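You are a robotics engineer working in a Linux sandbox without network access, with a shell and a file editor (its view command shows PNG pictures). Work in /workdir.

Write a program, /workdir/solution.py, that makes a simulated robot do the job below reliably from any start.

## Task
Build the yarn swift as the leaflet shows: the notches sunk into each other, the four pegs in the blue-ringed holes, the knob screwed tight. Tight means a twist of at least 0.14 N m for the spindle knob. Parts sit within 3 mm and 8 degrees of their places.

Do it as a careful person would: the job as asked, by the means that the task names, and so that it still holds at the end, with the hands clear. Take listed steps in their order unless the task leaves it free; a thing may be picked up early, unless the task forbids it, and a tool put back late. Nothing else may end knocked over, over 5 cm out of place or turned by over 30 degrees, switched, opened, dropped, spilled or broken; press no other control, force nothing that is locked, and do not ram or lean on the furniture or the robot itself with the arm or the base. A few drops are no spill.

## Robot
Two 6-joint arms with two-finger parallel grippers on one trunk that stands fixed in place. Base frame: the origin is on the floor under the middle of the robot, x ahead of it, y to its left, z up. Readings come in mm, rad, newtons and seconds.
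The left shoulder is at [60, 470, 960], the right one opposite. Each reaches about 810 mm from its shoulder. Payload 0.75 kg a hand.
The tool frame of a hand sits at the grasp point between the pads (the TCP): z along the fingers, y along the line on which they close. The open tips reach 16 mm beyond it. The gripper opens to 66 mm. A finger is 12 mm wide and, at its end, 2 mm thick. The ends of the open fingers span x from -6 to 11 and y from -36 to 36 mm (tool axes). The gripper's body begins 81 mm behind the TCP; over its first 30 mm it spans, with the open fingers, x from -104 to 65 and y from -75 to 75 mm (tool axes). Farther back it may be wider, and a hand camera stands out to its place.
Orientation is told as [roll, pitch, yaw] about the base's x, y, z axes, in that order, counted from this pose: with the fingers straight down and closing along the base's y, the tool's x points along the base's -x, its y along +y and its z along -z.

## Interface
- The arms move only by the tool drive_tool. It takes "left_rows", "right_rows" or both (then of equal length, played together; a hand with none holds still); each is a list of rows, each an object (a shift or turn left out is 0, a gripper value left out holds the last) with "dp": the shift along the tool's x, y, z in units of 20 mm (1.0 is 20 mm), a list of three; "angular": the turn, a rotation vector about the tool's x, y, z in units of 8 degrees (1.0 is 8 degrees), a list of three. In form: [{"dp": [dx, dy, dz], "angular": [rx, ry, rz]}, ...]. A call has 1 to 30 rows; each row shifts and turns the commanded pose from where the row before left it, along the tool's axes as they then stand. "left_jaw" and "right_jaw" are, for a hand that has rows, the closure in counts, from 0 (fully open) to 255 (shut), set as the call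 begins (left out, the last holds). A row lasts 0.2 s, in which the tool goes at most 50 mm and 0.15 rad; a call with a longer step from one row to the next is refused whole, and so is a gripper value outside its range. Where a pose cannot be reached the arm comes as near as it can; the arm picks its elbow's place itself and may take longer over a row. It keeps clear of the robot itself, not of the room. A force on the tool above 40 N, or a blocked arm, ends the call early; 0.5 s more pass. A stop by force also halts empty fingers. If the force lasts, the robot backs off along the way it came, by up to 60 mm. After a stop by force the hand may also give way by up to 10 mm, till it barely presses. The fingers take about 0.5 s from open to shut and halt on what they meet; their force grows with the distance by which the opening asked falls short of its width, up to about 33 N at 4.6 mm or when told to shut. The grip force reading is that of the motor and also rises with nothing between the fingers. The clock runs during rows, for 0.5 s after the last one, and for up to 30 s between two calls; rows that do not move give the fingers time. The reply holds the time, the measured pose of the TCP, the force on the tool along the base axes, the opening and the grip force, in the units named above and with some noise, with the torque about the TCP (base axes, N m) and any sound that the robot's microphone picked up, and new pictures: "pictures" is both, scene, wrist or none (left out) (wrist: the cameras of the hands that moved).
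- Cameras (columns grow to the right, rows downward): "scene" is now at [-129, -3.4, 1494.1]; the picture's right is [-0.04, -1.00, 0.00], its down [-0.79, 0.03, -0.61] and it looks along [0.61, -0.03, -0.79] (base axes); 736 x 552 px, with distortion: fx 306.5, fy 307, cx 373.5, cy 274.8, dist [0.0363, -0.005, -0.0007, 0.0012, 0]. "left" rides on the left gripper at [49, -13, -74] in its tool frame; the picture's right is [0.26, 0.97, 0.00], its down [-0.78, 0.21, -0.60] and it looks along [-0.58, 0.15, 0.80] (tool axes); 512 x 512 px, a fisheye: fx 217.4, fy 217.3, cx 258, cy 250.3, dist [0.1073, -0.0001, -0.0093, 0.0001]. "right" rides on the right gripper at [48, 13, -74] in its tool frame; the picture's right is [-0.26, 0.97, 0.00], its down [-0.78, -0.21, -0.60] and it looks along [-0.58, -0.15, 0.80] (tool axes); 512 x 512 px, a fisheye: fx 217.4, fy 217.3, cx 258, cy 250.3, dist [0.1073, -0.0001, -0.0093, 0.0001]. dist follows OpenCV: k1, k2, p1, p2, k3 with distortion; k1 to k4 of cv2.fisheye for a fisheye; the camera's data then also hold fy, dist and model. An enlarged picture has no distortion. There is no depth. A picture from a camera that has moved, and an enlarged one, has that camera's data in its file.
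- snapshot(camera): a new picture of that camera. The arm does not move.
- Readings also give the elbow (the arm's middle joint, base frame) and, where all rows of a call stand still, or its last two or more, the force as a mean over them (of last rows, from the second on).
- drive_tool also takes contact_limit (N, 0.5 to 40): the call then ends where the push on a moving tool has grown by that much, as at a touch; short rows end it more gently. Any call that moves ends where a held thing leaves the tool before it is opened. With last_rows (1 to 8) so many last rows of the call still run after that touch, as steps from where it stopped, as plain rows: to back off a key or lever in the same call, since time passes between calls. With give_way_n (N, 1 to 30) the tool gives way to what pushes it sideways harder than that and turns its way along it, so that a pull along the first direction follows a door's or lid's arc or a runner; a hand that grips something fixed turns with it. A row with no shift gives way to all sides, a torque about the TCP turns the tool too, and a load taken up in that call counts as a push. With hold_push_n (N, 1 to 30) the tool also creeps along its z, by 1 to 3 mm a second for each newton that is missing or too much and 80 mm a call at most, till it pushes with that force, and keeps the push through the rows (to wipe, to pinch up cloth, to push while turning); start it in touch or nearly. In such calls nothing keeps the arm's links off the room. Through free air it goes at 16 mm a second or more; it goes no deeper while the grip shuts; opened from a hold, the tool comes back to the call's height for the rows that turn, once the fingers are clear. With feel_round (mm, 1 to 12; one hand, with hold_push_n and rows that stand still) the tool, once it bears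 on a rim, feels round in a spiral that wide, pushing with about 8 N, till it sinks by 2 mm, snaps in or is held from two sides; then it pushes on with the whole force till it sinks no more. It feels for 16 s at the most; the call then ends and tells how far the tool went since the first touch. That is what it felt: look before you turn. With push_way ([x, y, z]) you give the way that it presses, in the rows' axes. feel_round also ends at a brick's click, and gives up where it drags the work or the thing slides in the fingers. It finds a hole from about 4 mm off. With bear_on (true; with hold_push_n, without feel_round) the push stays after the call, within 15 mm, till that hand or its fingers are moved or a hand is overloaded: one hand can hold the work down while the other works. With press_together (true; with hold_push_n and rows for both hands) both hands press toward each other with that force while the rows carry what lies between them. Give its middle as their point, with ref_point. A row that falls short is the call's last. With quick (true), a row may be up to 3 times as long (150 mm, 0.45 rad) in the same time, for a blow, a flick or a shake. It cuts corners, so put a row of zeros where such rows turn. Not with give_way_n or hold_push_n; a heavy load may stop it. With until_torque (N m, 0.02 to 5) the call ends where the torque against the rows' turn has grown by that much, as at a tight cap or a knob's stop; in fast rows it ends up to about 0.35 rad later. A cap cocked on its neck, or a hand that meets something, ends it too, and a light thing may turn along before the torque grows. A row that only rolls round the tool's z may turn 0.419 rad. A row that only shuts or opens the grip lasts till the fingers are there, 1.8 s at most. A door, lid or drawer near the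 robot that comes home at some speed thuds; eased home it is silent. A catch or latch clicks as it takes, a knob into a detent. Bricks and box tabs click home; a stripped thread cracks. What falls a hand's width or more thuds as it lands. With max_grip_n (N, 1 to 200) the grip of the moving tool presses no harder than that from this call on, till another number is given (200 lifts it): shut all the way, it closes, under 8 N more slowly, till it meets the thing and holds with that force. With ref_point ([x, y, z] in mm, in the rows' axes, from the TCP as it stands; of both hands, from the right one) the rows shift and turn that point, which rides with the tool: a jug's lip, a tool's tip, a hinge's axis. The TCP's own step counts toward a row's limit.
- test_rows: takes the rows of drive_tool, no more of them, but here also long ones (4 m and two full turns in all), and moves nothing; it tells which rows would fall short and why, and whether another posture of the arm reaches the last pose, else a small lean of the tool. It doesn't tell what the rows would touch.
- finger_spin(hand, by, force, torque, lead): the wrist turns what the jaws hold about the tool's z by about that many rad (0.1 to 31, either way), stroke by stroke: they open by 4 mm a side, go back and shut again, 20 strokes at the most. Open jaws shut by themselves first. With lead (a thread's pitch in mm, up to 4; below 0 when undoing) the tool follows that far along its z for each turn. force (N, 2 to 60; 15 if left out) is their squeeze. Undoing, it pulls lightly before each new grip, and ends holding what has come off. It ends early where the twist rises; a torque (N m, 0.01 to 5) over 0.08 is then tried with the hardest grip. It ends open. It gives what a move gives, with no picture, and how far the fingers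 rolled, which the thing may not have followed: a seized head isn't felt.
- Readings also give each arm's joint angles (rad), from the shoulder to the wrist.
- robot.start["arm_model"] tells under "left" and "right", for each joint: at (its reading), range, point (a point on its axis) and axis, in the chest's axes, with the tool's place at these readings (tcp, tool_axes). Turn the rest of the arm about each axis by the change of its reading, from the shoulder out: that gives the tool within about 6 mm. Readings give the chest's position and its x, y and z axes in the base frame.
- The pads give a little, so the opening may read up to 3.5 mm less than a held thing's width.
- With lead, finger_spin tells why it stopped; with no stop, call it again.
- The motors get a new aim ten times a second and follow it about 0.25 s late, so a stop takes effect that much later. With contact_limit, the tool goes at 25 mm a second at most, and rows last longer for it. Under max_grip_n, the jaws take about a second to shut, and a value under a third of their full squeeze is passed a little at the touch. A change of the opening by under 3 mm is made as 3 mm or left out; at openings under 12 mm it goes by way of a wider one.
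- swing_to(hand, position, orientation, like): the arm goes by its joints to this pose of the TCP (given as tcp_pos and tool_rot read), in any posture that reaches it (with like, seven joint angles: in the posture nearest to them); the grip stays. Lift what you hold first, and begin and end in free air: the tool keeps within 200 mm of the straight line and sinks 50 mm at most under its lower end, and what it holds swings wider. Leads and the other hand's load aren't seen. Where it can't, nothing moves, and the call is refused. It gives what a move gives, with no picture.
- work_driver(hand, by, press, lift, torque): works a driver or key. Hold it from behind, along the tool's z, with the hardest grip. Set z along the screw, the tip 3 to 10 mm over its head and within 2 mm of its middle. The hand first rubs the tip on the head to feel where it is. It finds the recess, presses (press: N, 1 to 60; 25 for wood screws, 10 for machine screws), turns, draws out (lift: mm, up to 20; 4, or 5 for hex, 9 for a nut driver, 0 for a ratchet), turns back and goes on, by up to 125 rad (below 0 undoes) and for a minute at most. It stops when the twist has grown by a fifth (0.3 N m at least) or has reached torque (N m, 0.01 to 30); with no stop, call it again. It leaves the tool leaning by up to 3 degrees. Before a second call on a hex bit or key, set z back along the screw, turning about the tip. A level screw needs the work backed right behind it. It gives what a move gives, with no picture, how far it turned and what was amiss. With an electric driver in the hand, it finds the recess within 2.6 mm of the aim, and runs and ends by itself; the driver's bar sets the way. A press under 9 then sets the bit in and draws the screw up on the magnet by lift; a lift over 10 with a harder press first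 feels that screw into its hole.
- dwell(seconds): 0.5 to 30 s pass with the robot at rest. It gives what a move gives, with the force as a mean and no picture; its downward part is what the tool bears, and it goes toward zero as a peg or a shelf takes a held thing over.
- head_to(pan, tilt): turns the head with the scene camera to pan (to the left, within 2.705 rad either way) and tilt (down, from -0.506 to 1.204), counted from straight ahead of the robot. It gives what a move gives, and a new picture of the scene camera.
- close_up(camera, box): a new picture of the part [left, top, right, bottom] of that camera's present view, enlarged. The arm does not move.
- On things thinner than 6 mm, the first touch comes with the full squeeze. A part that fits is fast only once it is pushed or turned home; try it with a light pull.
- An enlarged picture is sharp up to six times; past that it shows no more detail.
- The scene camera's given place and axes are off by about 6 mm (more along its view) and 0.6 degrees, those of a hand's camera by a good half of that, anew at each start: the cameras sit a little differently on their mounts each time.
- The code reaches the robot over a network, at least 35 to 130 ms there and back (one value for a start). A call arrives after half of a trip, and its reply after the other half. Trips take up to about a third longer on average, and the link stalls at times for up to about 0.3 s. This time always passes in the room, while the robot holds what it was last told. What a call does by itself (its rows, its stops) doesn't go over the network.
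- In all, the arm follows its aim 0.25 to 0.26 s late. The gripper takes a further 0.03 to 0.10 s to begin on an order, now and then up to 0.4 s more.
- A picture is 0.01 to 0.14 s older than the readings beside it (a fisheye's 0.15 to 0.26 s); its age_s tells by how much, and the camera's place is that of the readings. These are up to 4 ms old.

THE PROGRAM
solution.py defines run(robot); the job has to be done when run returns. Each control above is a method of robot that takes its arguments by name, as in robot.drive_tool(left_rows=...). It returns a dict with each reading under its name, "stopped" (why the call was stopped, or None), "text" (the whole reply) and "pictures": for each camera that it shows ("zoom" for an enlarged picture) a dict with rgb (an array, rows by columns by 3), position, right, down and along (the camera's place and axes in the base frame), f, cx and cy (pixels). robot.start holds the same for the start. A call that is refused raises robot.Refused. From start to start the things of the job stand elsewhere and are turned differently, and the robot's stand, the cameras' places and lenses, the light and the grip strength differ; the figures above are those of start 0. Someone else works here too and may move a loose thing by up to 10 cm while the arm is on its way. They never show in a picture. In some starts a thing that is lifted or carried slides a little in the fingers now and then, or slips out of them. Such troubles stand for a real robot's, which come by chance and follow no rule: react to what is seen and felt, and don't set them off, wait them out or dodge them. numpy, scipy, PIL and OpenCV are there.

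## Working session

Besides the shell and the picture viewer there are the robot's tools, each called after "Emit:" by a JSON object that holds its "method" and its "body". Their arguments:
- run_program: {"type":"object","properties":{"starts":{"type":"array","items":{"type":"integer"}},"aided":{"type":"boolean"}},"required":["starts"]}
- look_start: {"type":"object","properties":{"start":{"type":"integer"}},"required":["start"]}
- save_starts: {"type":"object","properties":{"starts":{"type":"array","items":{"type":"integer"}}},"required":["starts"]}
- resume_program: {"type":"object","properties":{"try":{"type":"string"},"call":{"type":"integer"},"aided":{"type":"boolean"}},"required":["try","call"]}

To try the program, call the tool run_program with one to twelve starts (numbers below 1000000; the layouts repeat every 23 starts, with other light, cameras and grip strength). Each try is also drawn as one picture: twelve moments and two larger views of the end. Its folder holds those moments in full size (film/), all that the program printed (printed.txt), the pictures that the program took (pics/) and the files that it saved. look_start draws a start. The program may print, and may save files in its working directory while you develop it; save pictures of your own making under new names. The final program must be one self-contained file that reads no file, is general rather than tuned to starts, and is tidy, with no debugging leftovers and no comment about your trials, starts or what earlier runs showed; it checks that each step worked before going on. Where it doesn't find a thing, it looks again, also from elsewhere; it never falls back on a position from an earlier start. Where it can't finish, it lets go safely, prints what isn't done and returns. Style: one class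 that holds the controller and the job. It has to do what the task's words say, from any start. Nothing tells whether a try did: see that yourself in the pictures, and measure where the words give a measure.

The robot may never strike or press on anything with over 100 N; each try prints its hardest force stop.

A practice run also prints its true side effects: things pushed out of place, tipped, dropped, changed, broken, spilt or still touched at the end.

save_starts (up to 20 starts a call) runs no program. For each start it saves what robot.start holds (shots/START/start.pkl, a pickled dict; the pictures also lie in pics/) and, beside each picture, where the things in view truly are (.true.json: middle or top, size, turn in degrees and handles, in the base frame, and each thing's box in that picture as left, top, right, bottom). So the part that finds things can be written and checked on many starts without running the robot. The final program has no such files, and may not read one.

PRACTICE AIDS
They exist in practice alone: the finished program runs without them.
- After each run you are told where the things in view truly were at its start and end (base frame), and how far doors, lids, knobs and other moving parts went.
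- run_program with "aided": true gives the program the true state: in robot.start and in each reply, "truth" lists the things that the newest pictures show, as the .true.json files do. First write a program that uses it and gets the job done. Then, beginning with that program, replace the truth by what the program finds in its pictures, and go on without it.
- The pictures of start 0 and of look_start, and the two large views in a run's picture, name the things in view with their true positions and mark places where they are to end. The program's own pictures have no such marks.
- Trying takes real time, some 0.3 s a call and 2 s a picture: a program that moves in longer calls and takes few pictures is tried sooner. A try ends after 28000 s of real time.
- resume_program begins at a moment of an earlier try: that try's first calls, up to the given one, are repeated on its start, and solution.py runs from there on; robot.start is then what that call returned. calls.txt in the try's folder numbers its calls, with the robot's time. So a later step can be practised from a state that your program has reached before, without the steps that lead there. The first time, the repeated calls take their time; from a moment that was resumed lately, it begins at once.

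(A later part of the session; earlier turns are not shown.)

```bash
cd /workdir && ls && ls runs | tail -20 && wc -l src/* && ls runs/079_start178 | head -50 && wc runs/079_start178/out.txt
```

```text
dev
pics
runs
shots
solution.py
src
start0
068_start162
069_start162
070_start162
071_start162
072_start162
073_start161
074_start161
075_start167
076_start175
076_start176
076_start177
076_start178
076_start179
076_start180
076_start181
076_start182
076_start183
077_start178
078_start181
079_start178
   478 src/a_head.py
   143 src/b_arm.py
   109 src/c_find.py
   214 src/d_plan.py
   533 src/e_job.py
   618 src/f_job.py
  2095 total
c437.pkl
c456.pkl
c465.pkl
c470.pkl
c479.pkl
c484.pkl
c493.pkl
c498.pkl
c507.pkl
c512.pkl
c521.pkl
c527.pkl
c536.pkl
calls.txt
film
film.png
o440.jpg
o442.jpg
o450.jpg
o547.jpg
o553.jpg
out.txt
pics
printed.txt
s465.jpg
s479.jpg
s493.jpg
s507.jpg
s521.jpg
s536.jpg
solution.py
 115 1391 6780 runs/079_start178/out.txt
```

```bash
cd /workdir && cat src/f_job.py
```

```text
    # ------------------------------------------------------------ planning

    def effort(self, arm, poses, part, gap):
        """How awkward and how cramped each tool pose is while the hand takes or leaves this part."""
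        _, first, copies = np.unique(poses.round(3).reshape(-1, 16) + 0.0, return_index=True, return_inverse=True, axis=0)
        poses = poses[first]
        cost = strain(arm, poses)
        rows = np.flatnonzero(np.isfinite(cost))
        if len(rows):
            bodies = self.things(part, arm.hand) + [self.stand, self.leaflet]
            hand = arm_balls(arm, poses[rows])
            distance = np.minimum(room(hand, bodies), (hand[..., 2] - hand[..., 3]).min(1) - TABLE)
            cost[rows] += crowding(distance - 3, 20)
            cost[rows] += crowding(room(spread_balls(poses[rows], finger_balls(gap)), bodies, 10) + 1.5, 10)
        return cost[copies.ravel()]

    def grips_for(self, arm, part, to_mount):
        """The grips in which this hand can take a part where it lies, and what each costs."""
        grips, cost = grips_of(part, to_mount, world(part)[2, :3])
        poses = world(part) @ grips
        cost += self.effort(arm, poses, part, span_of(part, grips[0]) + 9) + crowding(room(arm_balls(arm, poses), [part]), 10)
        if is_stick(part) and self.is_toppled(part) and not to_mount:
            cost += self.end_cost(arm, part, grips)
        return grips[np.isfinite(cost)], cost[np.isfinite(cost)]

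    def upright_grips(self, arm, stick):
        """The grips on a peg or the post from above, and what each costs this hand at the seat."""
        grips, cost = grips_of(stick, False)
        poses = (self.foot.pose @ place_of(stick.name) @ turns_of(stick) @ grips[:, None]).reshape(-1, 4, 4)
        return grips, cost + self.effort(arm, poses, stick, width_of(stick) + 6).reshape(len(grips), -1).min(1)

    def end_cost(self, arm, stick, grips):
        """A hand that passes a stick on should hold its foot, or its head if the other hand has to pass it back."""
        height = 24 if self.upright_grips(self.other(arm), stick)[1].min() < 12 else 86
        return np.abs(grips[:, 2, :3] @ PINCH + grips[:, 2, 3] - height) / 8

    def receiving_grips(self, arm, part):
        """The grips in which a hand can be given a toppled part: from its upper side, or a stick crosswise."""
        if not is_stick(part):
            return grips_of(part, False)
        upright, cost = self.upright_grips(arm, part)
        crosswise = grips_of(part, False, np.array([-1.0, 0, 0]))[0]
        crosswise = np.concatenate([flat(0, 0, 0, quarters * np.pi / 2) @ crosswise for quarters in range(4)])
        return np.concatenate([upright, crosswise]), np.r_[cost, 15 + self.end_cost(arm, part, crosswise)]

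    def easiest_grip(self, part, to_mount=False):
        plans = [SimpleNamespace(cost=cost, arm=arm, grip=grip)
                 for arm in self.arms for grip, cost in zip(*self.grips_for(arm, part, to_mount))]
        return min(plans, key=lambda plan: plan.cost, default=SimpleNamespace(cost=np.inf))

    def plan(self, part, seat, to_mount=False):
        """The best hand and grip for taking a part to a seat, with the turn of the seat that suits."""
        best, turns, holder = SimpleNamespace(cost=np.inf), turns_of(part), self.holder(part)
        for arm in [holder] if holder else self.arms:
            grips, cost = (inverse(part.pose)[None], np.zeros(1)) if holder else self.grips_for(arm, part, to_mount)
            if not len(grips):
                continue
            poses = moved((seat @ turns @ grips[:, None]).reshape(-1, 4, 4), to_mount * drop_of(part) * UP)
            total = cost[:, None] + self.effort(arm, poses, part, width_of(part) + 6).reshape(len(grips), -1)
            total = with_twist(total) if is_peg(part) else total
            g, t = np.unravel_index(total.argmin(), total.shape)
            if total[g, t] < best.cost:
                best = SimpleNamespace(cost=total[g, t], arm=arm, grip=grips[g], turn=turns[t])
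        return best

    def hardship(self, arm, places):
        """How badly each of these places of the held part suits the arm."""
        poses = moved(places @ inverse(arm.held.pose), (drop_of(arm.held) + 3) * UP)
        if arm.held.name == 'knob':
            return np.abs(solve(arm, poses)[:, 5] + STROKE / 2)
        return np.minimum(self.effort(arm, poses, arm.held, arm.gap + 6), 50) + np.minimum(strain(arm, poses), 500)

    def best_turn(self, arm, seat):
        turns = turns_of(arm.held)
        cost = self.hardship(arm, seat @ turns)
        return turns[(with_twist(cost) if is_peg(arm.held) else cost).argmin()]

    def loose_parts(self):
        return self.things(self.foot, self.block, *(arm.hand for arm in self.arms))

    def reach_cost(self, part, seats):
        """Roughly how hard each of these seats is to reach; a change of hands on the way counts against it."""
        grips, cost = (values[::1 if is_bar(part) else 8] for values in grips_of(part, True))
        near, far = sorted(self.arms, key=lambda arm: np.linalg.norm(world(part)[:3, 3] - arm.shoulder))
        poses = (seats[:, None] @ grips).reshape(-1, 4, 4)
        near, far = ((strain(arm, poses).reshape(len(seats), -1) + cost).min(1) for arm in (near, far))
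        return np.minimum(np.minimum(near, far + 18), 25)

    def choose_site(self):
        """Where the long foot should lie: on the table, in reach of both hands, with little to clear away."""
        sites = flats(np.arange(320, 480, 12), np.arange(-130, 131, 20), np.arange(24) * 15 * DEG)
        sites = np.concatenate([[self.foot.pose], sites])
        cost = np.r_[0, np.full(len(sites) - 1, 2.0)]
        feet, crown = spread_balls(sites, FEET), spread_balls(sites, CROWN)
        cost += 1.5 * (~self.on_table(feet, 18)).sum(1) + 20 * (~self.on_table(feet, -15)).any(1)
        cost += crowding(room(crown, [self.stand], 60) - 12, 40)
        fixed = [part for part in self.things() if carries(self.block, part)] + [self.leaflet]
        cost += crowding(room(feet, fixed, 60) - 12, 40) + crowding(room(crown, fixed, 100) - 25, 70)
        for name in ('peg 1', 'peg 2', 'peg 3', 'peg 4', 'post'):
            cost += (np.maximum(290 - (sites @ place_of(name))[:, 0, 3], 0) / 20) ** 2
        sites, cost = sites[cost < cost.min() + 15], cost[cost < cost.min() + 15]
        for name in SEATS:
            cost += self.reach_cost(self.parts[name], sites @ place_of(name))
        for part in self.loose_parts():
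            cost += in_the_way(part, sites) * (3.0 if is_bar(part) else 2.0)
        options, post = [], self.parts['post']
        for k in np.argsort(cost)[:150]:
            if options and cost[k] > min(options)[0]:
                break
            self.site = sites[k]
            aside = {part.name for part in self.loose_parts() if in_the_way(part, sites[[k]])[0]}
            self.missing |= aside
            moving = 0 if np.array_equal(sites[k], self.foot.pose) else min(self.plan(self.foot, sites[k]).cost / 2, 6)
            options.append((cost[k] + moving + min(self.onward_cost(post, world(post)), 25), k))
            self.missing -= aside
        return sites[min(options)[1]]

    def choose_spot(self, part):
        """A plan to a free spot on the table, clear of the site, from which a part can go on to its seat."""
        spots = flats(np.arange(270, 600, 22), np.arange(-594, 600, 22), np.arange(12) * 15 * DEG if is_bar(part) else [0])
        if part is self.foot:
            spots = np.concatenate([spots, spots @ flat(0, 0, 0, np.pi)])
        balls = spread_balls(spots, part_balls(part))
        keep = self.on_table(balls, 25).all(1) & (balls[..., 0].min(1) > 250)
        spots, balls = spots[keep], balls[keep]
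        cost = crowding(room(balls, self.things(part) + [self.leaflet], 60) - 20, 35)
        if part is not self.foot:
            swift = frame('swift', [rod('unknown', 125 if part.name in ('short foot', 'spacer') else 165, 0, 20),
                                    box('unknown', 0, 200, -18, 18, 0, 20)])
            swift.pose = self.site
            cost += crowding(room(balls, [swift], 60) - 15, 30)
        cost += np.linalg.norm(spots[:, :2, 3] - world(part)[:2, 3], axis=1) / 400
        far = [np.linalg.norm(spots[:, :2, 3] - arm.shoulder[:2], axis=1) for arm in self.arms]
        best = SimpleNamespace(cost=np.inf)
        for reach in (np.min(far, 0), np.max(far, 0) - 60):
            ranking = cost + (np.maximum(reach - 520, 0) / 45) ** 2
            for _ in range(7):
                k = ranking.argmin()
                if not np.isfinite(ranking[k]):
                    break
                alike = np.linalg.norm(spots[:, :2, 3] - spots[k, :2, 3], axis=1) < 70
                ranking[alike & (np.abs(spots[:, :2, 0] @ spots[k, :2, 0]) > 0.9)] = np.inf
                option = self.plan(part, spots[k])
                if option.cost + cost[k] < best.cost:
                    option.cost += cost[k] + min(self.onward_cost(part, spots[k]), 12)
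                    if option.cost < best.cost:
                        best, best.spot = option, spots[k] @ option.turn
        return best

    def onward_cost(self, part, spot):
        """How hard it will be, when its turn has come, to take a part from this spot to its place in the swift."""
        poses = {name: self.site @ place_of(name) for name in STEPS[1:STEPS.index(part.name)]} | {part.name: spot}
        present = self.parts
        self.parts = present | {name: SimpleNamespace(**dict(vars(present[name]), pose=pose, parent=None))
                                for name, pose in poses.items()}
        cost = self.plan(self.parts[part.name], self.site @ place_of(part.name), part is not self.foot).cost
        self.parts = present
        return cost

    def choose_peg(self, part, seat):
        """Lets that peg bear this name which is easiest to take to the seat."""
        pegs = [peg for peg in self.things() if is_peg(peg) and peg.parent is self.block]
        if part.parent is self.block and part.name not in self.missing:
            easiest = min(pegs, key=lambda peg: self.plan(peg, seat, True).cost)
            part.pose, part.parent, easiest.pose, easiest.parent = easiest.pose, easiest.parent, part.pose, part.parent

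    # ------------------------------------------------------------ handling

    def shut_on(self, arm, part, width):
        self.set_gap(arm, 0)
        if not width - 5 < arm.gap < width + 2:
            if part.parent is None:
                self.missing.add(part.name)
            raise Setback(f'the fingers missed the {part.name}')

    def grasp(self, part, plan):
        """Shuts the fingers on a part, by the plan's grip. Returns the way by which they came."""
        if not np.isfinite(plan.cost):
            raise Setback(f'no hand can take the {part.name} to its place')
        arm, grip, width = plan.arm, plan.grip, span_of(part, plan.grip)
        self.park(self.other(arm))
        pose, others = world(part) @ grip, self.things(part) + [self.stand, self.leaflet]
        gap = max(width + np.array([9, 13, 18, 24]), key=lambda gap: min(
            room(spread_balls(pose[None], finger_balls(gap)), others)[0], (gap - width) / 2))
        balls = balls_of(part)[0]
        top = pose[2, 3] + 1 if is_bar(part) else (balls[:, 2] + balls[:, 3]).max()
        rise = top - carry(pose, TIPS)[:, 2].min()
        way = self.way_out(pose, gap, part) if part.parent is None else UP
        self.travel(arm, moved(pose, (rise + 25) * way), gap)
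        for height in (rise + 6, 0):
            self.look_at(arm, part)
            goal = moved(world(part) @ grip, height * way)
            self.move(arm, goal, step=8)
            self.settle(arm, goal)
        self.shut_on(arm, part, width)
        return way

    def hold(self, arm, part, grip, source):
        """Notes that the part now goes with this hand, and where it can be put back."""
        attach(part, arm.hand)
        part.pose[1, 3] -= carry(part.pose, carry(grip, PINCH))[1]
        arm.held, arm.held_gap, arm.hold, arm.source = part, arm.gap, part.pose, source

    def take(self, part, plan):
        """Takes a part by the plan's grip, lifts it and sees how it lies in the fingers."""
        if self.holder(part):
            return
        way = self.grasp(part, plan)
        arm, parent = plan.arm, part.parent
        if not self.is_toppled(part):
            self.homes[part.name] = (parent, part.pose)
        self.hold(arm, part, plan.grip, (parent, part.pose))
        if is_peg(part) and carries(self.foot, parent):
            self.twist(arm, world(part))
        self.move(arm, moved(arm.hand.pose, (30 if is_stick(part) else 20) * way), step=8)
        self.look(arm)

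    def release(self, arm, parent):
        """Takes the push off the held part and opens the fingers."""
        part, arm.held = arm.held, None
        self.lead(arm, [command_for(arm, arm.joints, 0)])
        self.set_gap(arm, arm.gap + 13)
        attach(part, parent)

    def is_toppled(self, part):
        """Whether a part lies on its side or back, or is held as it was taken from there."""
        return (-1 if self.holder(part) else 1) * part.pose[2, 2] < (0.4 if is_bar(part) else 0.69)

    def hand_over(self, part):
        """Takes up a toppled part and passes it to the other hand."""
        if not self.holder(part):
            self.take(part, self.easiest_grip(part))
        giver = self.holder(part)
        taker, sign, gap = self.other(giver), SIDES[giver.side], width_of(part) + 24
        offers = np.array([tool_pose(MEETING, -sign * heading * DEG, lean * DEG) @ flat(0, 0, 0, roll * DEG)
                           for heading in (60, 90) for lean in (45, 68, 90) for roll in range(0, 360, 45)])
        grips, cost = self.receiving_grips(taker, part)
        balls = spread_balls(world(part) @ grips, np.vstack([finger_balls(gap), finger_balls(width_of(part)), HAND_BALLS]))
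        cost += crowding(self.apart(taker, balls) + 2, 15)
        poses = (offers[:, None] @ part.pose @ grips).reshape(-1, 4, 4)
        cost = cost + (strain(taker, poses) - 2 * sign * poses[:, 1, 2] + poses[:, 2, 2]).reshape(len(offers), -1)
        cost += (strain(giver, offers) + 9 * is_bar(part) * np.abs((offers @ part.pose)[:, 2, 0]))[:, None]
        offer, grip = np.unravel_index(cost.argmin(), cost.shape)
        if not np.isfinite(cost.min()):
            self.put_back(giver)
            raise Setback(f'the {part.name} cannot be passed to the other hand')
        self.travel(giver, offers[offer])
        goal = world(part) @ grips[grip]
        self.travel(taker, goal @ flat(0, 0, -60), gap)
        self.move(taker, goal, step=8)
        self.settle(taker, goal)
        self.shut_on(taker, part, width_of(part))
        giver.held = None
        self.hold(taker, part, grips[grip], self.homes.get(part.name, giver.source))
        self.set_gap(giver, giver.gap + 24)
        self.move(giver, giver.hand.pose @ flat(0, 0, -70))
< truncated lines 258-295 >
...), self.holder(part)
            has_failed_twice = not attempt and not self.setbacks[part.name] % 2
            if holder and np.isfinite(plan.cost) and not has_failed_twice and not (part.name == 'knob' and off_axis(part)):
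                return holder
            if is_stick(part) and self.is_toppled(part) and (holder or not np.isfinite(plan.cost)):
                self.hand_over(part)
            elif holder and is_stick(part):
                self.put_back(holder)
            elif not is_stick(part) and (holder or self.is_toppled(part) or 9 < plan.cost > self.choose_spot(part).cost):
                self.set_aside(part)
            else:
                self.take(part, plan)
        raise Setback(f'no hand has got a good grip on the {part.name}')

    def put_back(self, arm):
        parent, pose = arm.source
        if not self.is_toppled(arm.held):
            turns = turns_of(arm.held)
            pose = pose @ turns[self.hardship(arm, world(parent) @ pose @ turns).argmin()]
        if parent is None:
            self.set_down(arm, pose)
        else:
            self.lower(arm, parent, pose, SEATS[arm.held.name][2])
            self.release(arm, parent)
            self.rise(arm, 45)

    def twist(self, arm, place):
        """Turns the held peg in its hole by an eighth of a turn, which wedges it if it is free and frees it if not."""
        part, turns = arm.held, np.array([flat(0, 0, 0, sign * np.pi / 4) for sign in (1, -1)])
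        arm.hold = part.pose = part.pose @ inverse(turns[self.hardship(arm, place @ turns).argmin()])
        self.move(arm, place @ inverse(part.pose), free=False)

    def regrasp(self, part, seat):
        """Takes hold of the knob or of a peg that is not quite home yet. Every other time a peg counts as stuck."""
        plan, parent = self.easiest_grip(part, True), part.parent
        self.grasp(part, plan)
        if is_peg(part):
            self.hold(plan.arm, part, plan.grip, (parent, seat))
            plan.arm.hold = part.pose = part.pose @ flat(0, 0, 0, yaw_of(inverse(world(part)) @ world(parent) @ seat))
            if self.setbacks[part.name] % 2:
                self.twist(plan.arm, world(parent) @ moved(seat, -3 * UP))
        return plan.arm

    def wedge(self, arm, parent, seat):
        """Makes the held peg fast in its hole, and swings the arms by it till they stand as the leaflet shows."""
        sunk, cross = rigid(turn=(0, 3 / seat[0, 3], 0)) @ seat, self.parts['lower arm']
        self.twist(arm, world(parent) @ sunk)
        for _ in range(12):
            seen = carry(inverse(self.foot.pose), world(arm.held)[:3, 3]), (inverse(self.foot.pose) @ world(parent) @ seat)[:3, 3]
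            cross.pose = flat(0, 0, 0, np.arctan2(*seen[0][1::-1]) - np.arctan2(*seen[1][1::-1])) @ cross.pose
            off = wrap(yaw_of(cross.pose) - np.pi / 4, np.pi)
            if abs(off) < 2.5 * DEG:
                break
            cross.pose = flat(0, 0, 0, -np.clip(off, -0.15, 0.15)) @ cross.pose
            self.move(arm, world(parent) @ sunk @ inverse(arm.held.pose), step=6, free=False)

    def lower(self, arm, parent, seat, entry):
        """Lowers the held part over the spindle or into its hole, backing off and aiming anew where it catches."""
        part, offset = arm.held, np.eye(4)
        end = -4.5 if is_peg(part) and parent is not self.block else drop_of(part)

        def goal(height):
            return world(parent) @ moved(seat @ offset, height * UP) @ inverse(part.pose)

        def now():
            return inverse(world(parent) @ seat) @ world(part)

        def sinks():
            height = now()[2, 3]
            while height > end + 3:
                stride = 6 if is_stick(part) and height > entry - 4 else 9 if height > entry - 16 else 14
                start, target = height, max(height - stride, end - 2)
                self.move(arm, goal(target), step=4, free=False)
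                height = now()[2, 3]
                if height > start - 0.35 * (start - target) and height > end + 3:
                    return is_peg(part) and height < 2.5
            return np.hypot(*now()[:2, 3]) < 8

        self.travel(arm, goal(entry + 20))
        level = entry
        for attempt, (x, y, yaw) in enumerate(PROBES):
            self.look_at(arm, parent if is_peg(part) else lineage(parent)[-1])
            if level < entry - 15:
                offset = flat(*now()[:2, 3], 0, yaw * DEG)
            else:
                offset = flat(x, y, 0) if level > entry - 5 else flat(x / 2, y / 2, 0)
            self.move(arm, goal(level + 4), step=5)
            if not attempt and not is_stick(part):
                self.look(arm)
            self.settle(arm, goal(level + 4), carry(part.pose, (0, 0, 0)), 0.9)
            if sinks():
                return
            for lifts in ((-4, -4), (-4, -4), (14,)):
                if is_peg(part) and now()[2, 3] < entry - 6:
                    for lift in lifts:
                        self.twist(arm, goal(max(now()[2, 3] + lift, end)) @ part.pose)
                    if lifts[0] < 0 and sinks():
                        return
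            level = entry if is_stick(part) else now()[2, 3]
            self.rise(arm, level + (20 if is_stick(part) else 6) - now()[2, 3], step=5, free=False)
        raise Setback(f'the {part.name} does not go down')

    def press_home(self, arm, part):
        """Presses a notched bar down with the fingertips on both sides of the spindle; tells how high it stays."""
        top = world(part)[2, 3] + part.top

        def above():
            return carry(arm.hand.pose, TIPS)[:, 2].min() - top

        self.rise(arm, 8 + drop_of(part) - above())
        self.set_gap(arm, 19)
        place = moved(arm.hand.pose, -above() * UP)
        for _ in range(4):
            height = above()
            self.move(arm, moved(place, max(height - 16, -7) * UP), step=5, free=False)
            if above() < 2 or above() > height - 2:
                break
        return above()

    def roll(self, arm, angle, pace, **options):
        """Turns the wrist alone to this angle. Tells whether it was stopped."""
        rolls = np.linspace(arm.command[5], angle, int(abs(angle - arm.command[5]) / pace) + 2)[1:]
        return self.lead(arm, [np.r_[arm.command[:5], roll] for roll in rolls], **options)

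    def stroke(self, arm, hub, angle, pace, press, torque):
        """Rolls the wrist while pressing down as if the hand had to go press mm below the hub.

        Tells whether the twist has grown to the given torque."""
        low, high = (command_for(arm, readings_for(arm, moved(hub, -depth * UP)), 0)[:5] for depth in (press, 0))
        self.lead(arm, [np.r_[low, arm.command[5]]])
        if self.roll(arm, angle, pace, until_torque=torque):
            return True
        self.lead(arm, [np.r_[high, arm.command[5]]])
        return False

    def screw_tight(self, arm, knob):
        """Turns the gripped knob down till it is tight. The hand's push keeps the swift from turning along."""
        start = hub = arm.hand.pose
        snug = False
        for _ in range(24):
            if arm.joints[5] > STROKE / 2 - 0.3:
                self.set_gap(arm, width_of(knob) + 12)
                self.roll(arm, -STROKE / 2, 0.38)
                self.look_at(arm, self.foot)
                hub = moved(start, carry(world(knob), (0, 0, 14 + PINCH[2])) - start[:3, 3])
                self.settle(arm, hub, np.zeros(3), 1.5)
                self.set_gap(arm, 0)
                if arm.gap < 25:
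                    self.missing.add(knob.name)
                    raise Setback('the fingers missed the knob')
            before = arm.joints[5]
            if not snug:
                snug = self.stroke(arm, hub, STROKE / 2, 0.25, 17, SNUG)
            elif self.stroke(arm, hub, before + 0.7, 0.04, 24, TIGHT):
                return
            else:
                snug = False
            knob.pose = flat(0, 0, max(knob.pose[2, 3] - (arm.joints[5] - before) / (2 * np.pi), 78))
        raise Setback('the knob does not get tight')

    # ------------------------------------------------------------ the steps

    def get_ready(self):
        for arm in self.arms:
            self.anchor(arm)
        self.survey()
        for arm in self.arms:
            self.calibrate(arm)
        self.stand.pose = rigid(np.mean([arm.errors[2, :3] for arm in self.arms], 0))
        self.look_for_missing()

    def lay_long_foot(self):
        """Lays the long foot where both hands can work on it."""
        for arm in self.arms:
            if arm.held and arm.held is not self.foot:
                self.set_aside(arm.held)
        if not self.holder(self.foot):
            self.site = self.choose_site()
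            self.clear_site()
            for part in self.loose_parts():
                if not is_bar(part) and not is_stick(part) and self.onward_cost(part, part.pose) > 7:
                    self.set_aside(part)
        if np.abs((self.site - world(self.foot))[:3] / (0.05, 0.05, 0.05, 8)).max() > 1:
            if self.plan(self.foot, self.site).cost > 12:
                self.set_aside(self.foot)
            self.take(self.foot, self.plan(self.foot, self.site))
            self.set_down(self.holder(self.foot), self.site)

    def mount(self, part):
        """Brings a part to its seat and sees that it sits there."""
        parent, seat, entry = SEATS[part.name]
        parent, self.site = self.parts[parent], self.foot.pose
        if is_bar(part) and not self.holder(part):
            self.clear_site(-10, part)
        if is_peg(part):
            self.choose_peg(part, world(parent) @ seat)
        if part.parent is parent and (part.name == 'knob' or is_peg(part) and part.pose[2, 3] < 10):
            arm = self.regrasp(part, seat)
        else:
            arm = self.fetch(part, world(parent) @ seat)
            seat = seat @ self.best_turn(arm, world(parent) @ seat)
            self.lower(arm, parent, seat, entry)
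        if is_peg(part):
            self.wedge(arm, parent, seat)
        if part.name == 'knob':
            if arm.held:
                arm.held, part.parent, part.pose = None, parent, moved(seat, drop_of(part) * UP)
            self.screw_tight(arm, part)
            self.set_gap(arm, width_of(part) + 12)
        else:
            self.release(arm, parent)
        part.pose = seat
        if part.name in ('short foot', 'upper arm'):
            self.press_home(arm, part)
        self.rise(arm, 45)
        if not self.sits(self.watch(arm, self.foot)[0], part):
            raise Setback(f'the {part.name} does not sit in its place')
        if part.name == 'post':
            self.align_eye(arm, part)

    def align_eye(self, arm, post):
        """Looks down on the post and turns it in its hole till its eye stands along the foot."""
        for _ in range(4):
            self.rise(arm, 80)
            turn = eye_turn(self.watch(arm, self.foot)[0], post)
            if abs(turn) < 4 * DEG:
                return
            plan = self.easiest_grip(post)
            self.grasp(post, plan)
            arm, place = plan.arm, world(post)
            self.move(arm, place @ flat(0, 0, -1, -turn) @ inverse(place) @ arm.hand.pose, free=False)
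            self.set_gap(arm, arm.gap + 13)
            self.rise(arm, 45)
        print('The eye of the post may stand a little askew.')

    def check(self):
        """With the hands clear, sees that the pegs and the post still stand in their holes."""
        self.survey()
        self.look_for_missing()
        for part in filter(is_stick, self.parts.values()):
            if part.name in self.missing or not carries(self.foot, part):
                self.done.discard(part.name)
                raise Setback(f'the {part.name} has left its place')

    def recover(self):
        """Gets the hands clear after a setback and brings the model up to date."""
        for arm in self.arms:
            if arm.shut and not arm.held:
                self.set_gap(arm, arm.gap + 12)
            if arm.hand.pose[2, 3] < 880:
                self.move(arm, moved(arm.hand.pose, 20 * self.way_out(arm.hand.pose, arm.gap)), free=False)
                self.rise(arm, min(900 - arm.hand.pose[2, 3], 90), free=False)
            self.anchor(arm)
        self.survey()
        for arm in self.arms:
            if arm.held and self.foot.name in self.missing:
                self.put_back(arm)
                self.survey()
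        self.look_for_missing()
        self.done -= {part.name for part in self.parts.values() if is_stick(part) and not carries(self.foot, part)}
        for bar in filter(is_bar, self.things()):
            if bar.name in self.unsure and not self.is_holding():
                self.inspect(bar)
            if self.is_toppled(bar):
                self.hand_over(bar)
                self.unsure.add(bar.name)
                self.set_aside(bar)
                self.inspect(bar)
            if self.is_toppled(bar):
                raise Setback(f'the {bar.name} still lies on a wrong side')

    def next_step(self):
        return next((step for step in STEPS if step not in self.done), None)

    def do(self, step):
        needed = [name for name in (step, 'long foot') if name in self.missing]
        if step == 'overview':
            self.get_ready()
        elif needed:
            raise Setback(f'the {needed[0]} is not to be seen')
        elif step == 'long foot':
            self.lay_long_foot()
        elif step == 'final check':
            self.check()
        else:
            self.mount(self.parts[step])

    def build(self):
        """Takes the steps in their order, each of them again after a setback."""
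        upset = False
        while self.next_step() and self.setbacks[self.next_step()] < PATIENCE:
            step = self.next_step()
            try:
                if upset:
                    self.recover()
                else:
                    self.do(step)
                    self.done.add(step)
                upset = False
            except self.troubles as setback:
                print(f'{step}: {setback}')
                self.setbacks[step] += 1
                upset = True
        self.leave()

    def leave(self):
        """Lets go of everything, takes the hands away and tells what is not done."""
        for arm, attempt in itertools.product(self.arms, range(3)):
            try:
                if arm.held and attempt:
                    self.lay_down(arm)
                elif arm.held:
                    self.put_back(arm)
                elif arm.shut:
                    self.set_gap(arm, arm.gap + 12)
                self.park(arm)
            except self.troubles as setback:
                print(f'The {arm.side} hand is not clear: {setback}')
        undone = [step for step in STEPS if step not in self.done]
        print('Not done: ' + ', '.join(undone) if undone else 'The swift is built.')


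def run(robot):
    SwiftBuilder(robot).build()
```

```bash
cd /workdir && sed -n 255,298p src/f_job.py; cat runs/079_start178/out.txt
```

```text
        self.hold(taker, part, grips[grip], self.homes.get(part.name, giver.source))
        self.set_gap(giver, giver.gap + 24)
        self.move(giver, giver.hand.pose @ flat(0, 0, -70))
        self.park(giver)

    def set_down(self, arm, spot):
        part = arm.held
        self.travel(arm, moved(spot, 22 * UP) @ inverse(part.pose))
        self.look(arm)
        self.move(arm, moved(spot, 6 * UP) @ inverse(part.pose), step=8)
        self.move(arm, moved(spot, -1.5 * UP) @ inverse(part.pose), step=4, free=False)
        self.release(arm, None)
        part.pose = moved(spot, (part.pose - spot)[:3, 3] * (1, 1, 0))
        self.rise(arm, 45)
        self.look_at(arm, part)

    def set_aside(self, part):
        plan = self.choose_spot(part)
        if not np.isfinite(plan.cost):
            raise Setback(f'the {part.name} cannot be set aside')
        self.take(part, plan)
        self.set_down(plan.arm, plan.spot)

    def lay_down(self, arm):
        """Lays the held part, just as it lies in the fingers, on the freest place of the table within reach."""
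        load = np.vstack([spread_balls(arm.held.pose[None], part_balls(arm.held))[0], finger_balls(arm.gap)])
        poses = np.array([tool_pose((x, y, TABLE + load[:, 2:].sum(1).max()), heading * DEG)
                          for x in range(290, 560, 30) for y in range(-540, 541, 30) for heading in (-90, 0, 90)])
        balls = spread_balls(poses, load)
        cost = self.effort(arm, poses, arm.held, arm.gap + 13) + crowding(room(balls, self.things(arm.hand)), 30)
        self.set_down(arm, poses[(cost + 50 * ~self.on_table(balls, 60).all(1)).argmin()] @ arm.held.pose)

    def clear_site(self, margin=0.0, but=None):
        for part in self.loose_parts():
            if part is not but and not is_stick(part) and in_the_way(part, self.site[None], margin)[0]:
                self.set_aside(part)

    def fetch(self, part, seat):
        """Takes a part in a grip that suits its seat, by way of a spot on the table or the other hand if need be."""
        for attempt in range(7):
            plan, holder = self.plan(part, seat, True), self.holder(part)
            has_failed_twice = not attempt and not self.setbacks[part.name] % 2
            if holder and np.isfinite(plan.cost) and not has_failed_twice and not (part.name == 'knob' and off_axis(part)):
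                return holder
[437] STEP post t 827.4
[437] TAKE post right cost 4.3 at [-2 0 86] z [0.74 -0.00 0.67] cpu 0
[439] travel [-0.0 -0.6 -2.5 -0.1 0.3 -0.4] F [2 1 2] gap 22.3
[440] look right hand [0.4 0.2 -0.1 -0.0 0.0 -0.0] | post 1.00 [0.0 0.3 0.3 -0.0 0.0 0.0] | lower arm 0.93 [-0.0 -0.0 -0.0 0.1 -0.0 -0.2] 
[441]   move [0.9 0.4 0.4 -0.3 -0.1 0.3] F [-2 -3 2] gap 22.3
[442] look right hand [0.2 -0.0 -0.2 0.0 -0.1 0.0] | post 0.99 [0.0 0.0 -0.9 -0.0 0.0 0.0] | lower arm 1.00 [-0.1 0.1 0.0 0.1 0.1 0.1] 
[443]   move [0.6 -2.5 0.9 0.2 -0.1 -0.1] F [-4 -10 10] gap 22.9
[444]   move [0.9 -2.4 0.8 0.2 0.1 -0.3] F [-5 -11 12] gap 23.2
[445]   move [1.2 -2.3 0.8 0.2 0.2 -0.5] F [-6 -13 15] gap 23.2
[446]   move [1.7 -1.7 0.9 0.2 0.1 -0.6] F [-6 -14 16] gap 23.2
[447]   ! drive_tool ['stopped in row 1 (right hand): the force on the tool passed its limit at 40 N (the readings are from after the stop); the commanded pose is now the measured one']
[448]   gap  F [-1 0 1] gap 15.8
[448] WAY [-0.1 -2.0 1.0]
[449]   move [-0.8 3.6 -2.0 -0.3 -0.2 0.5] F [1 1 -3] gap 15.8
[450]   locate post right [0.05 63.00] [-15.1 0.1 4.8 0.2 22.9 -0.3] at [276 -241 791]
[450] look right hand [0.1 -0.1 -0.1 -0.0 -0.0 -0.0] | post 0.05 [-0.0 -0.4 -0.4 0.2 0.1 -0.0] | lower arm 1.00 [-0.0 -0.0 -0.0 -0.0 0.0 -0.1] 
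[452] travel [-0.3 -3.0 -0.5 -0.4 0.2 -0.2] F [-4 -3 -0] gap 15.8
[454] travel [0.4 -0.5 -3.9 0.2 0.2 -0.1] F [-3 4 -1] gap 37.5
[455]   move [0.4 -0.1 -2.3 0.3 -0.0 0.3] F [-3 3 -0] gap 37.5
[456]   gap  F [-2 2 0] gap 0.0
[456] SETBACK Setback('the fingers missed the post') 
[456] RECOVER
[457]   gap  F [-2 2 -1] gap 12.1
[461] travel [1.5 1.8 2.5 0.3 -0.2 -0.0] F [1 2 0] gap 12.1
[465]   locate long foot None [1.00 235.00] [-0.2 -0.1 -0.0 -0.0 0.0 -0.0] at [355 -1 740]
[465]   locate lower arm long foot [0.97 569.00] [0.4 -0.2 0.1 -0.2 -0.2 0.1] at [355 -0 790]
[465] TURNS [-0.2 -0.1 -0.0 -0.0 0.0 -0.0] -134.5
[465] SURVEY missing set() cpu 4
[465] STEP post t 884.6
[466] travel [-1.3 -0.0 0.4 -0.0 -0.1 -0.1] F [-2 -3 -1] gap 15.8
[468] travel [-0.5 0.6 -1.8 0.3 -0.1 -0.3] F [-3 2 -1] gap 38.1
[469]   move [-0.2 0.6 0.0 0.2 0.1 0.2] F [-2 3 -0] gap 38.1
[470]   gap  F [-2 2 -1] gap 0.0
[470] SETBACK Setback('the fingers missed the post') 
[470] RECOVER
[471]   gap  F [-3 2 -1] gap 12.1
[475] travel [1.6 0.5 1.4 -0.0 -0.4 0.1] F [3 3 1] gap 12.1
[479]   locate long foot None [0.98 235.00] [0.1 0.0 -0.0 -0.0 0.0 -0.0] at [357 -1 740]
[479]   locate lower arm long foot [0.97 575.00] [0.3 -0.1 0.0 -0.1 -0.1 0.0] at [357 -0 790]
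[479] TURNS [0.1 0.0 -0.0 -0.0 0.0 -0.0] -134.5
[479] SURVEY missing set() cpu 5
[479] STEP post t 913.6
[480] travel [-0.4 0.9 0.0 -0.0 0.0 0.2] F [-3 -3 -2] gap 15.8
[482] travel [0.5 0.8 -1.9 0.2 -0.1 -0.2] F [-3 2 -2] gap 38.1
[483]   move [0.3 0.0 -0.3 0.3 -0.0 -0.0] F [-2 3 -1] gap 38.1
[484]   gap  F [-1 1 1] gap 0.0
[484] SETBACK Setback('the fingers missed the post') 
[484] RECOVER
[485]   gap  F [-1 1 0] gap 12.1
[489] travel [1.4 1.3 0.2 0.1 -0.6 -0.2] F [3 2 0] gap 12.1
[493]   locate long foot None [0.98 227.00] [0.0 0.0 -0.0 -0.0 0.0 -0.0] at [357 -1 740]
[493]   locate lower arm long foot [0.97 575.00] [0.3 -0.1 0.0 -0.1 -0.1 -0.0] at [357 -0 790]
[493] TURNS [0.0 0.0 -0.0 -0.0 0.0 -0.0] -134.5
[493] SURVEY missing set() cpu 7
[493] STEP post t 942.5
[494] travel [0.3 0.0 1.6 0.0 -0.2 0.2] F [4 3 1] gap 15.8
[496] travel [-2.3 0.4 -2.6 0.5 -0.0 -0.4] F [-3 2 -1] gap 38.1
[497]   move [-0.1 0.3 -0.8 0.2 0.0 -0.0] F [-2 3 0] gap 38.1
[498]   gap  F [-3 2 -0] gap 0.0
[498] SETBACK Setback('the fingers missed the post') 
[498] RECOVER
[499]   gap  F [-0 0 -0] gap 12.1
[503] travel [2.1 0.5 1.5 0.2 -0.5 0.2] F [3 3 0] gap 12.1
[507]   locate long foot None [0.98 227.00] [0.0 0.0 -0.0 -0.0 0.0 -0.0] at [357 -1 740]
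[507]   locate lower arm long foot [0.96 579.00] [0.3 -0.1 0.0 -0.0 -0.1 0.0] at [357 -1 790]
[507] TURNS [0.0 0.0 -0.0 -0.0 0.0 -0.0] -134.5
[507] SURVEY missing set() cpu 8
[507] STEP post t 972.3
[508] travel [-0.2 0.2 0.1 0.1 0.1 -0.1] F [2 2 1] gap 15.8
[510] travel [-0.9 0.7 -1.8 0.6 -0.1 -0.2] F [-3 2 -1] gap 38.1
[511]   move [0.2 1.0 -0.9 0.3 0.1 -0.1] F [-2 2 -1] gap 38.1
[512]   gap  F [-2 1 -1] gap 0.0
[512] SETBACK Setback('the fingers missed the post') 
[512] RECOVER
[513]   gap  F [-1 1 0] gap 12.1
[517] travel [2.4 -0.3 -0.3 0.2 -0.6 0.2] F [2 2 1] gap 12.1
[521]   locate long foot None [0.98 227.00] [0.0 0.0 -0.0 0.0 0.0 -0.0] at [357 -1 740]
[521]   locate lower arm long foot [0.96 580.00] [0.3 -0.1 0.0 -0.0 -0.0 -0.0] at [357 -1 790]
[521] TURNS [0.0 0.0 -0.0 0.0 0.0 -0.0] -134.6
[521] SURVEY missing set() cpu 10
[521] STEP post t 1001.0
[522] travel [-0.0 -0.4 -0.5 -0.1 -0.0 -0.0] F [-1 0 -0] gap 15.8
[524] travel [-0.2 0.3 -2.1 0.2 -0.2 -0.2] F [-2 2 -1] gap 38.1
[525]   move [1.2 -0.1 1.4 -0.2 -0.3 0.2] F [-2 2 -1] gap 38.1
[526]   move [-0.4 0.6 -1.3 0.1 0.3 0.1] F [0 -1 0] gap 38.1
[527]   gap  F [-0 0 -1] gap 0.0
[527] SETBACK Setback('the fingers missed the post') 
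[527] RECOVER
[528]   gap  F [1 -1 -0] gap 12.1
[532] travel [0.2 0.2 2.3 -0.2 -0.4 0.4] F [2 2 0] gap 12.1
[536]   locate long foot None [0.98 226.00] [0.0 0.0 -0.0 -0.0 0.0 -0.0] at [357 -1 740]
[536]   locate lower arm long foot [0.96 579.00] [0.3 -0.1 0.0 -0.0 -0.0 0.0] at [357 -1 790]
[536] TURNS [0.0 0.0 -0.0 -0.0 0.0 -0.0] -134.6
[536] SURVEY missing set() cpu 11
[536] STEP post t 1031.1
[537] travel [-0.3 -0.2 -0.2 -0.0 0.3 -0.1] F [-0 -0 -0] gap 15.8
[539] travel [-2.0 -0.2 -1.8 0.4 -0.1 -0.2] F [-2 2 0] gap 38.1
[540]   move [-1.1 0.1 -1.1 0.2 0.1 -0.1] F [-3 2 -0] gap 38.1
[541]   gap  F [-3 1 -1] gap 0.0
[541] SETBACK Setback('the fingers missed the post') 
[542]   gap  F [-2 2 -0] gap 12.1
[544] travel [0.9 1.2 1.7 0.1 -0.6 0.0] F [2 2 0] gap 12.1
[546] travel [1.4 0.0 -0.1 0.2 -0.1 -0.5] F [1 1 2] gap 15.8
[547]   locate post right [0.00 61.00] [21.5 -0.2 -15.0 -0.1 -13.8 0.1] at [380 -363 845]
[547] look right hand [-0.0 0.2 0.2 0.1 0.0 -0.0] | post 0.00 [0.0 0.4 0.4 -0.2 -0.1 0.0] | lower arm 0.00 [0.0 0.0 0.0 0.0 0.0 0.0] 
[548]   move [1.3 0.5 0.5 0.1 -0.1 -0.2] F [1 1 1] gap 15.8
[549]   move [-0.0 -0.5 -0.9 -0.2 0.2 -0.1] F [0 -0 1] gap 15.8
[551]   gap  F [0 -0 -1] gap 28.8
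[552]   move [-1.4 0.1 0.3 0.1 -0.0 0.1] F [0 -1 -3] gap 28.8
[553] look right hand [-0.1 0.0 0.0 0.1 0.0 0.0] | post 0.00 [0.0 0.0 0.0 0.0 0.0 0.0] | lower arm 0.00 [0.0 0.0 0.0 0.0 0.0 0.0] 
[553]   locate post long foot [0.06 52.00] [-0.0 -0.2 2.2 5.3 3.4 -0.0] at [343 -182 746]
[553]   locate post None [0.48 42.00] [0.0 2.2 6.8 -2.7 0.0 -0.0] at [276 -202 747]
[553]   locate post None [0.55 34.00] [0.0 -5.4 -0.9 -1.2 0.0 -0.0] at [288 -83 747]
[555] travel [-0.1 0.0 0.5 0.1 -0.2 0.1] F [2 -2 0] gap 28.8
[555] END ['post', 'final check'] t 1084.0 cpu 14 arms -134.6
```

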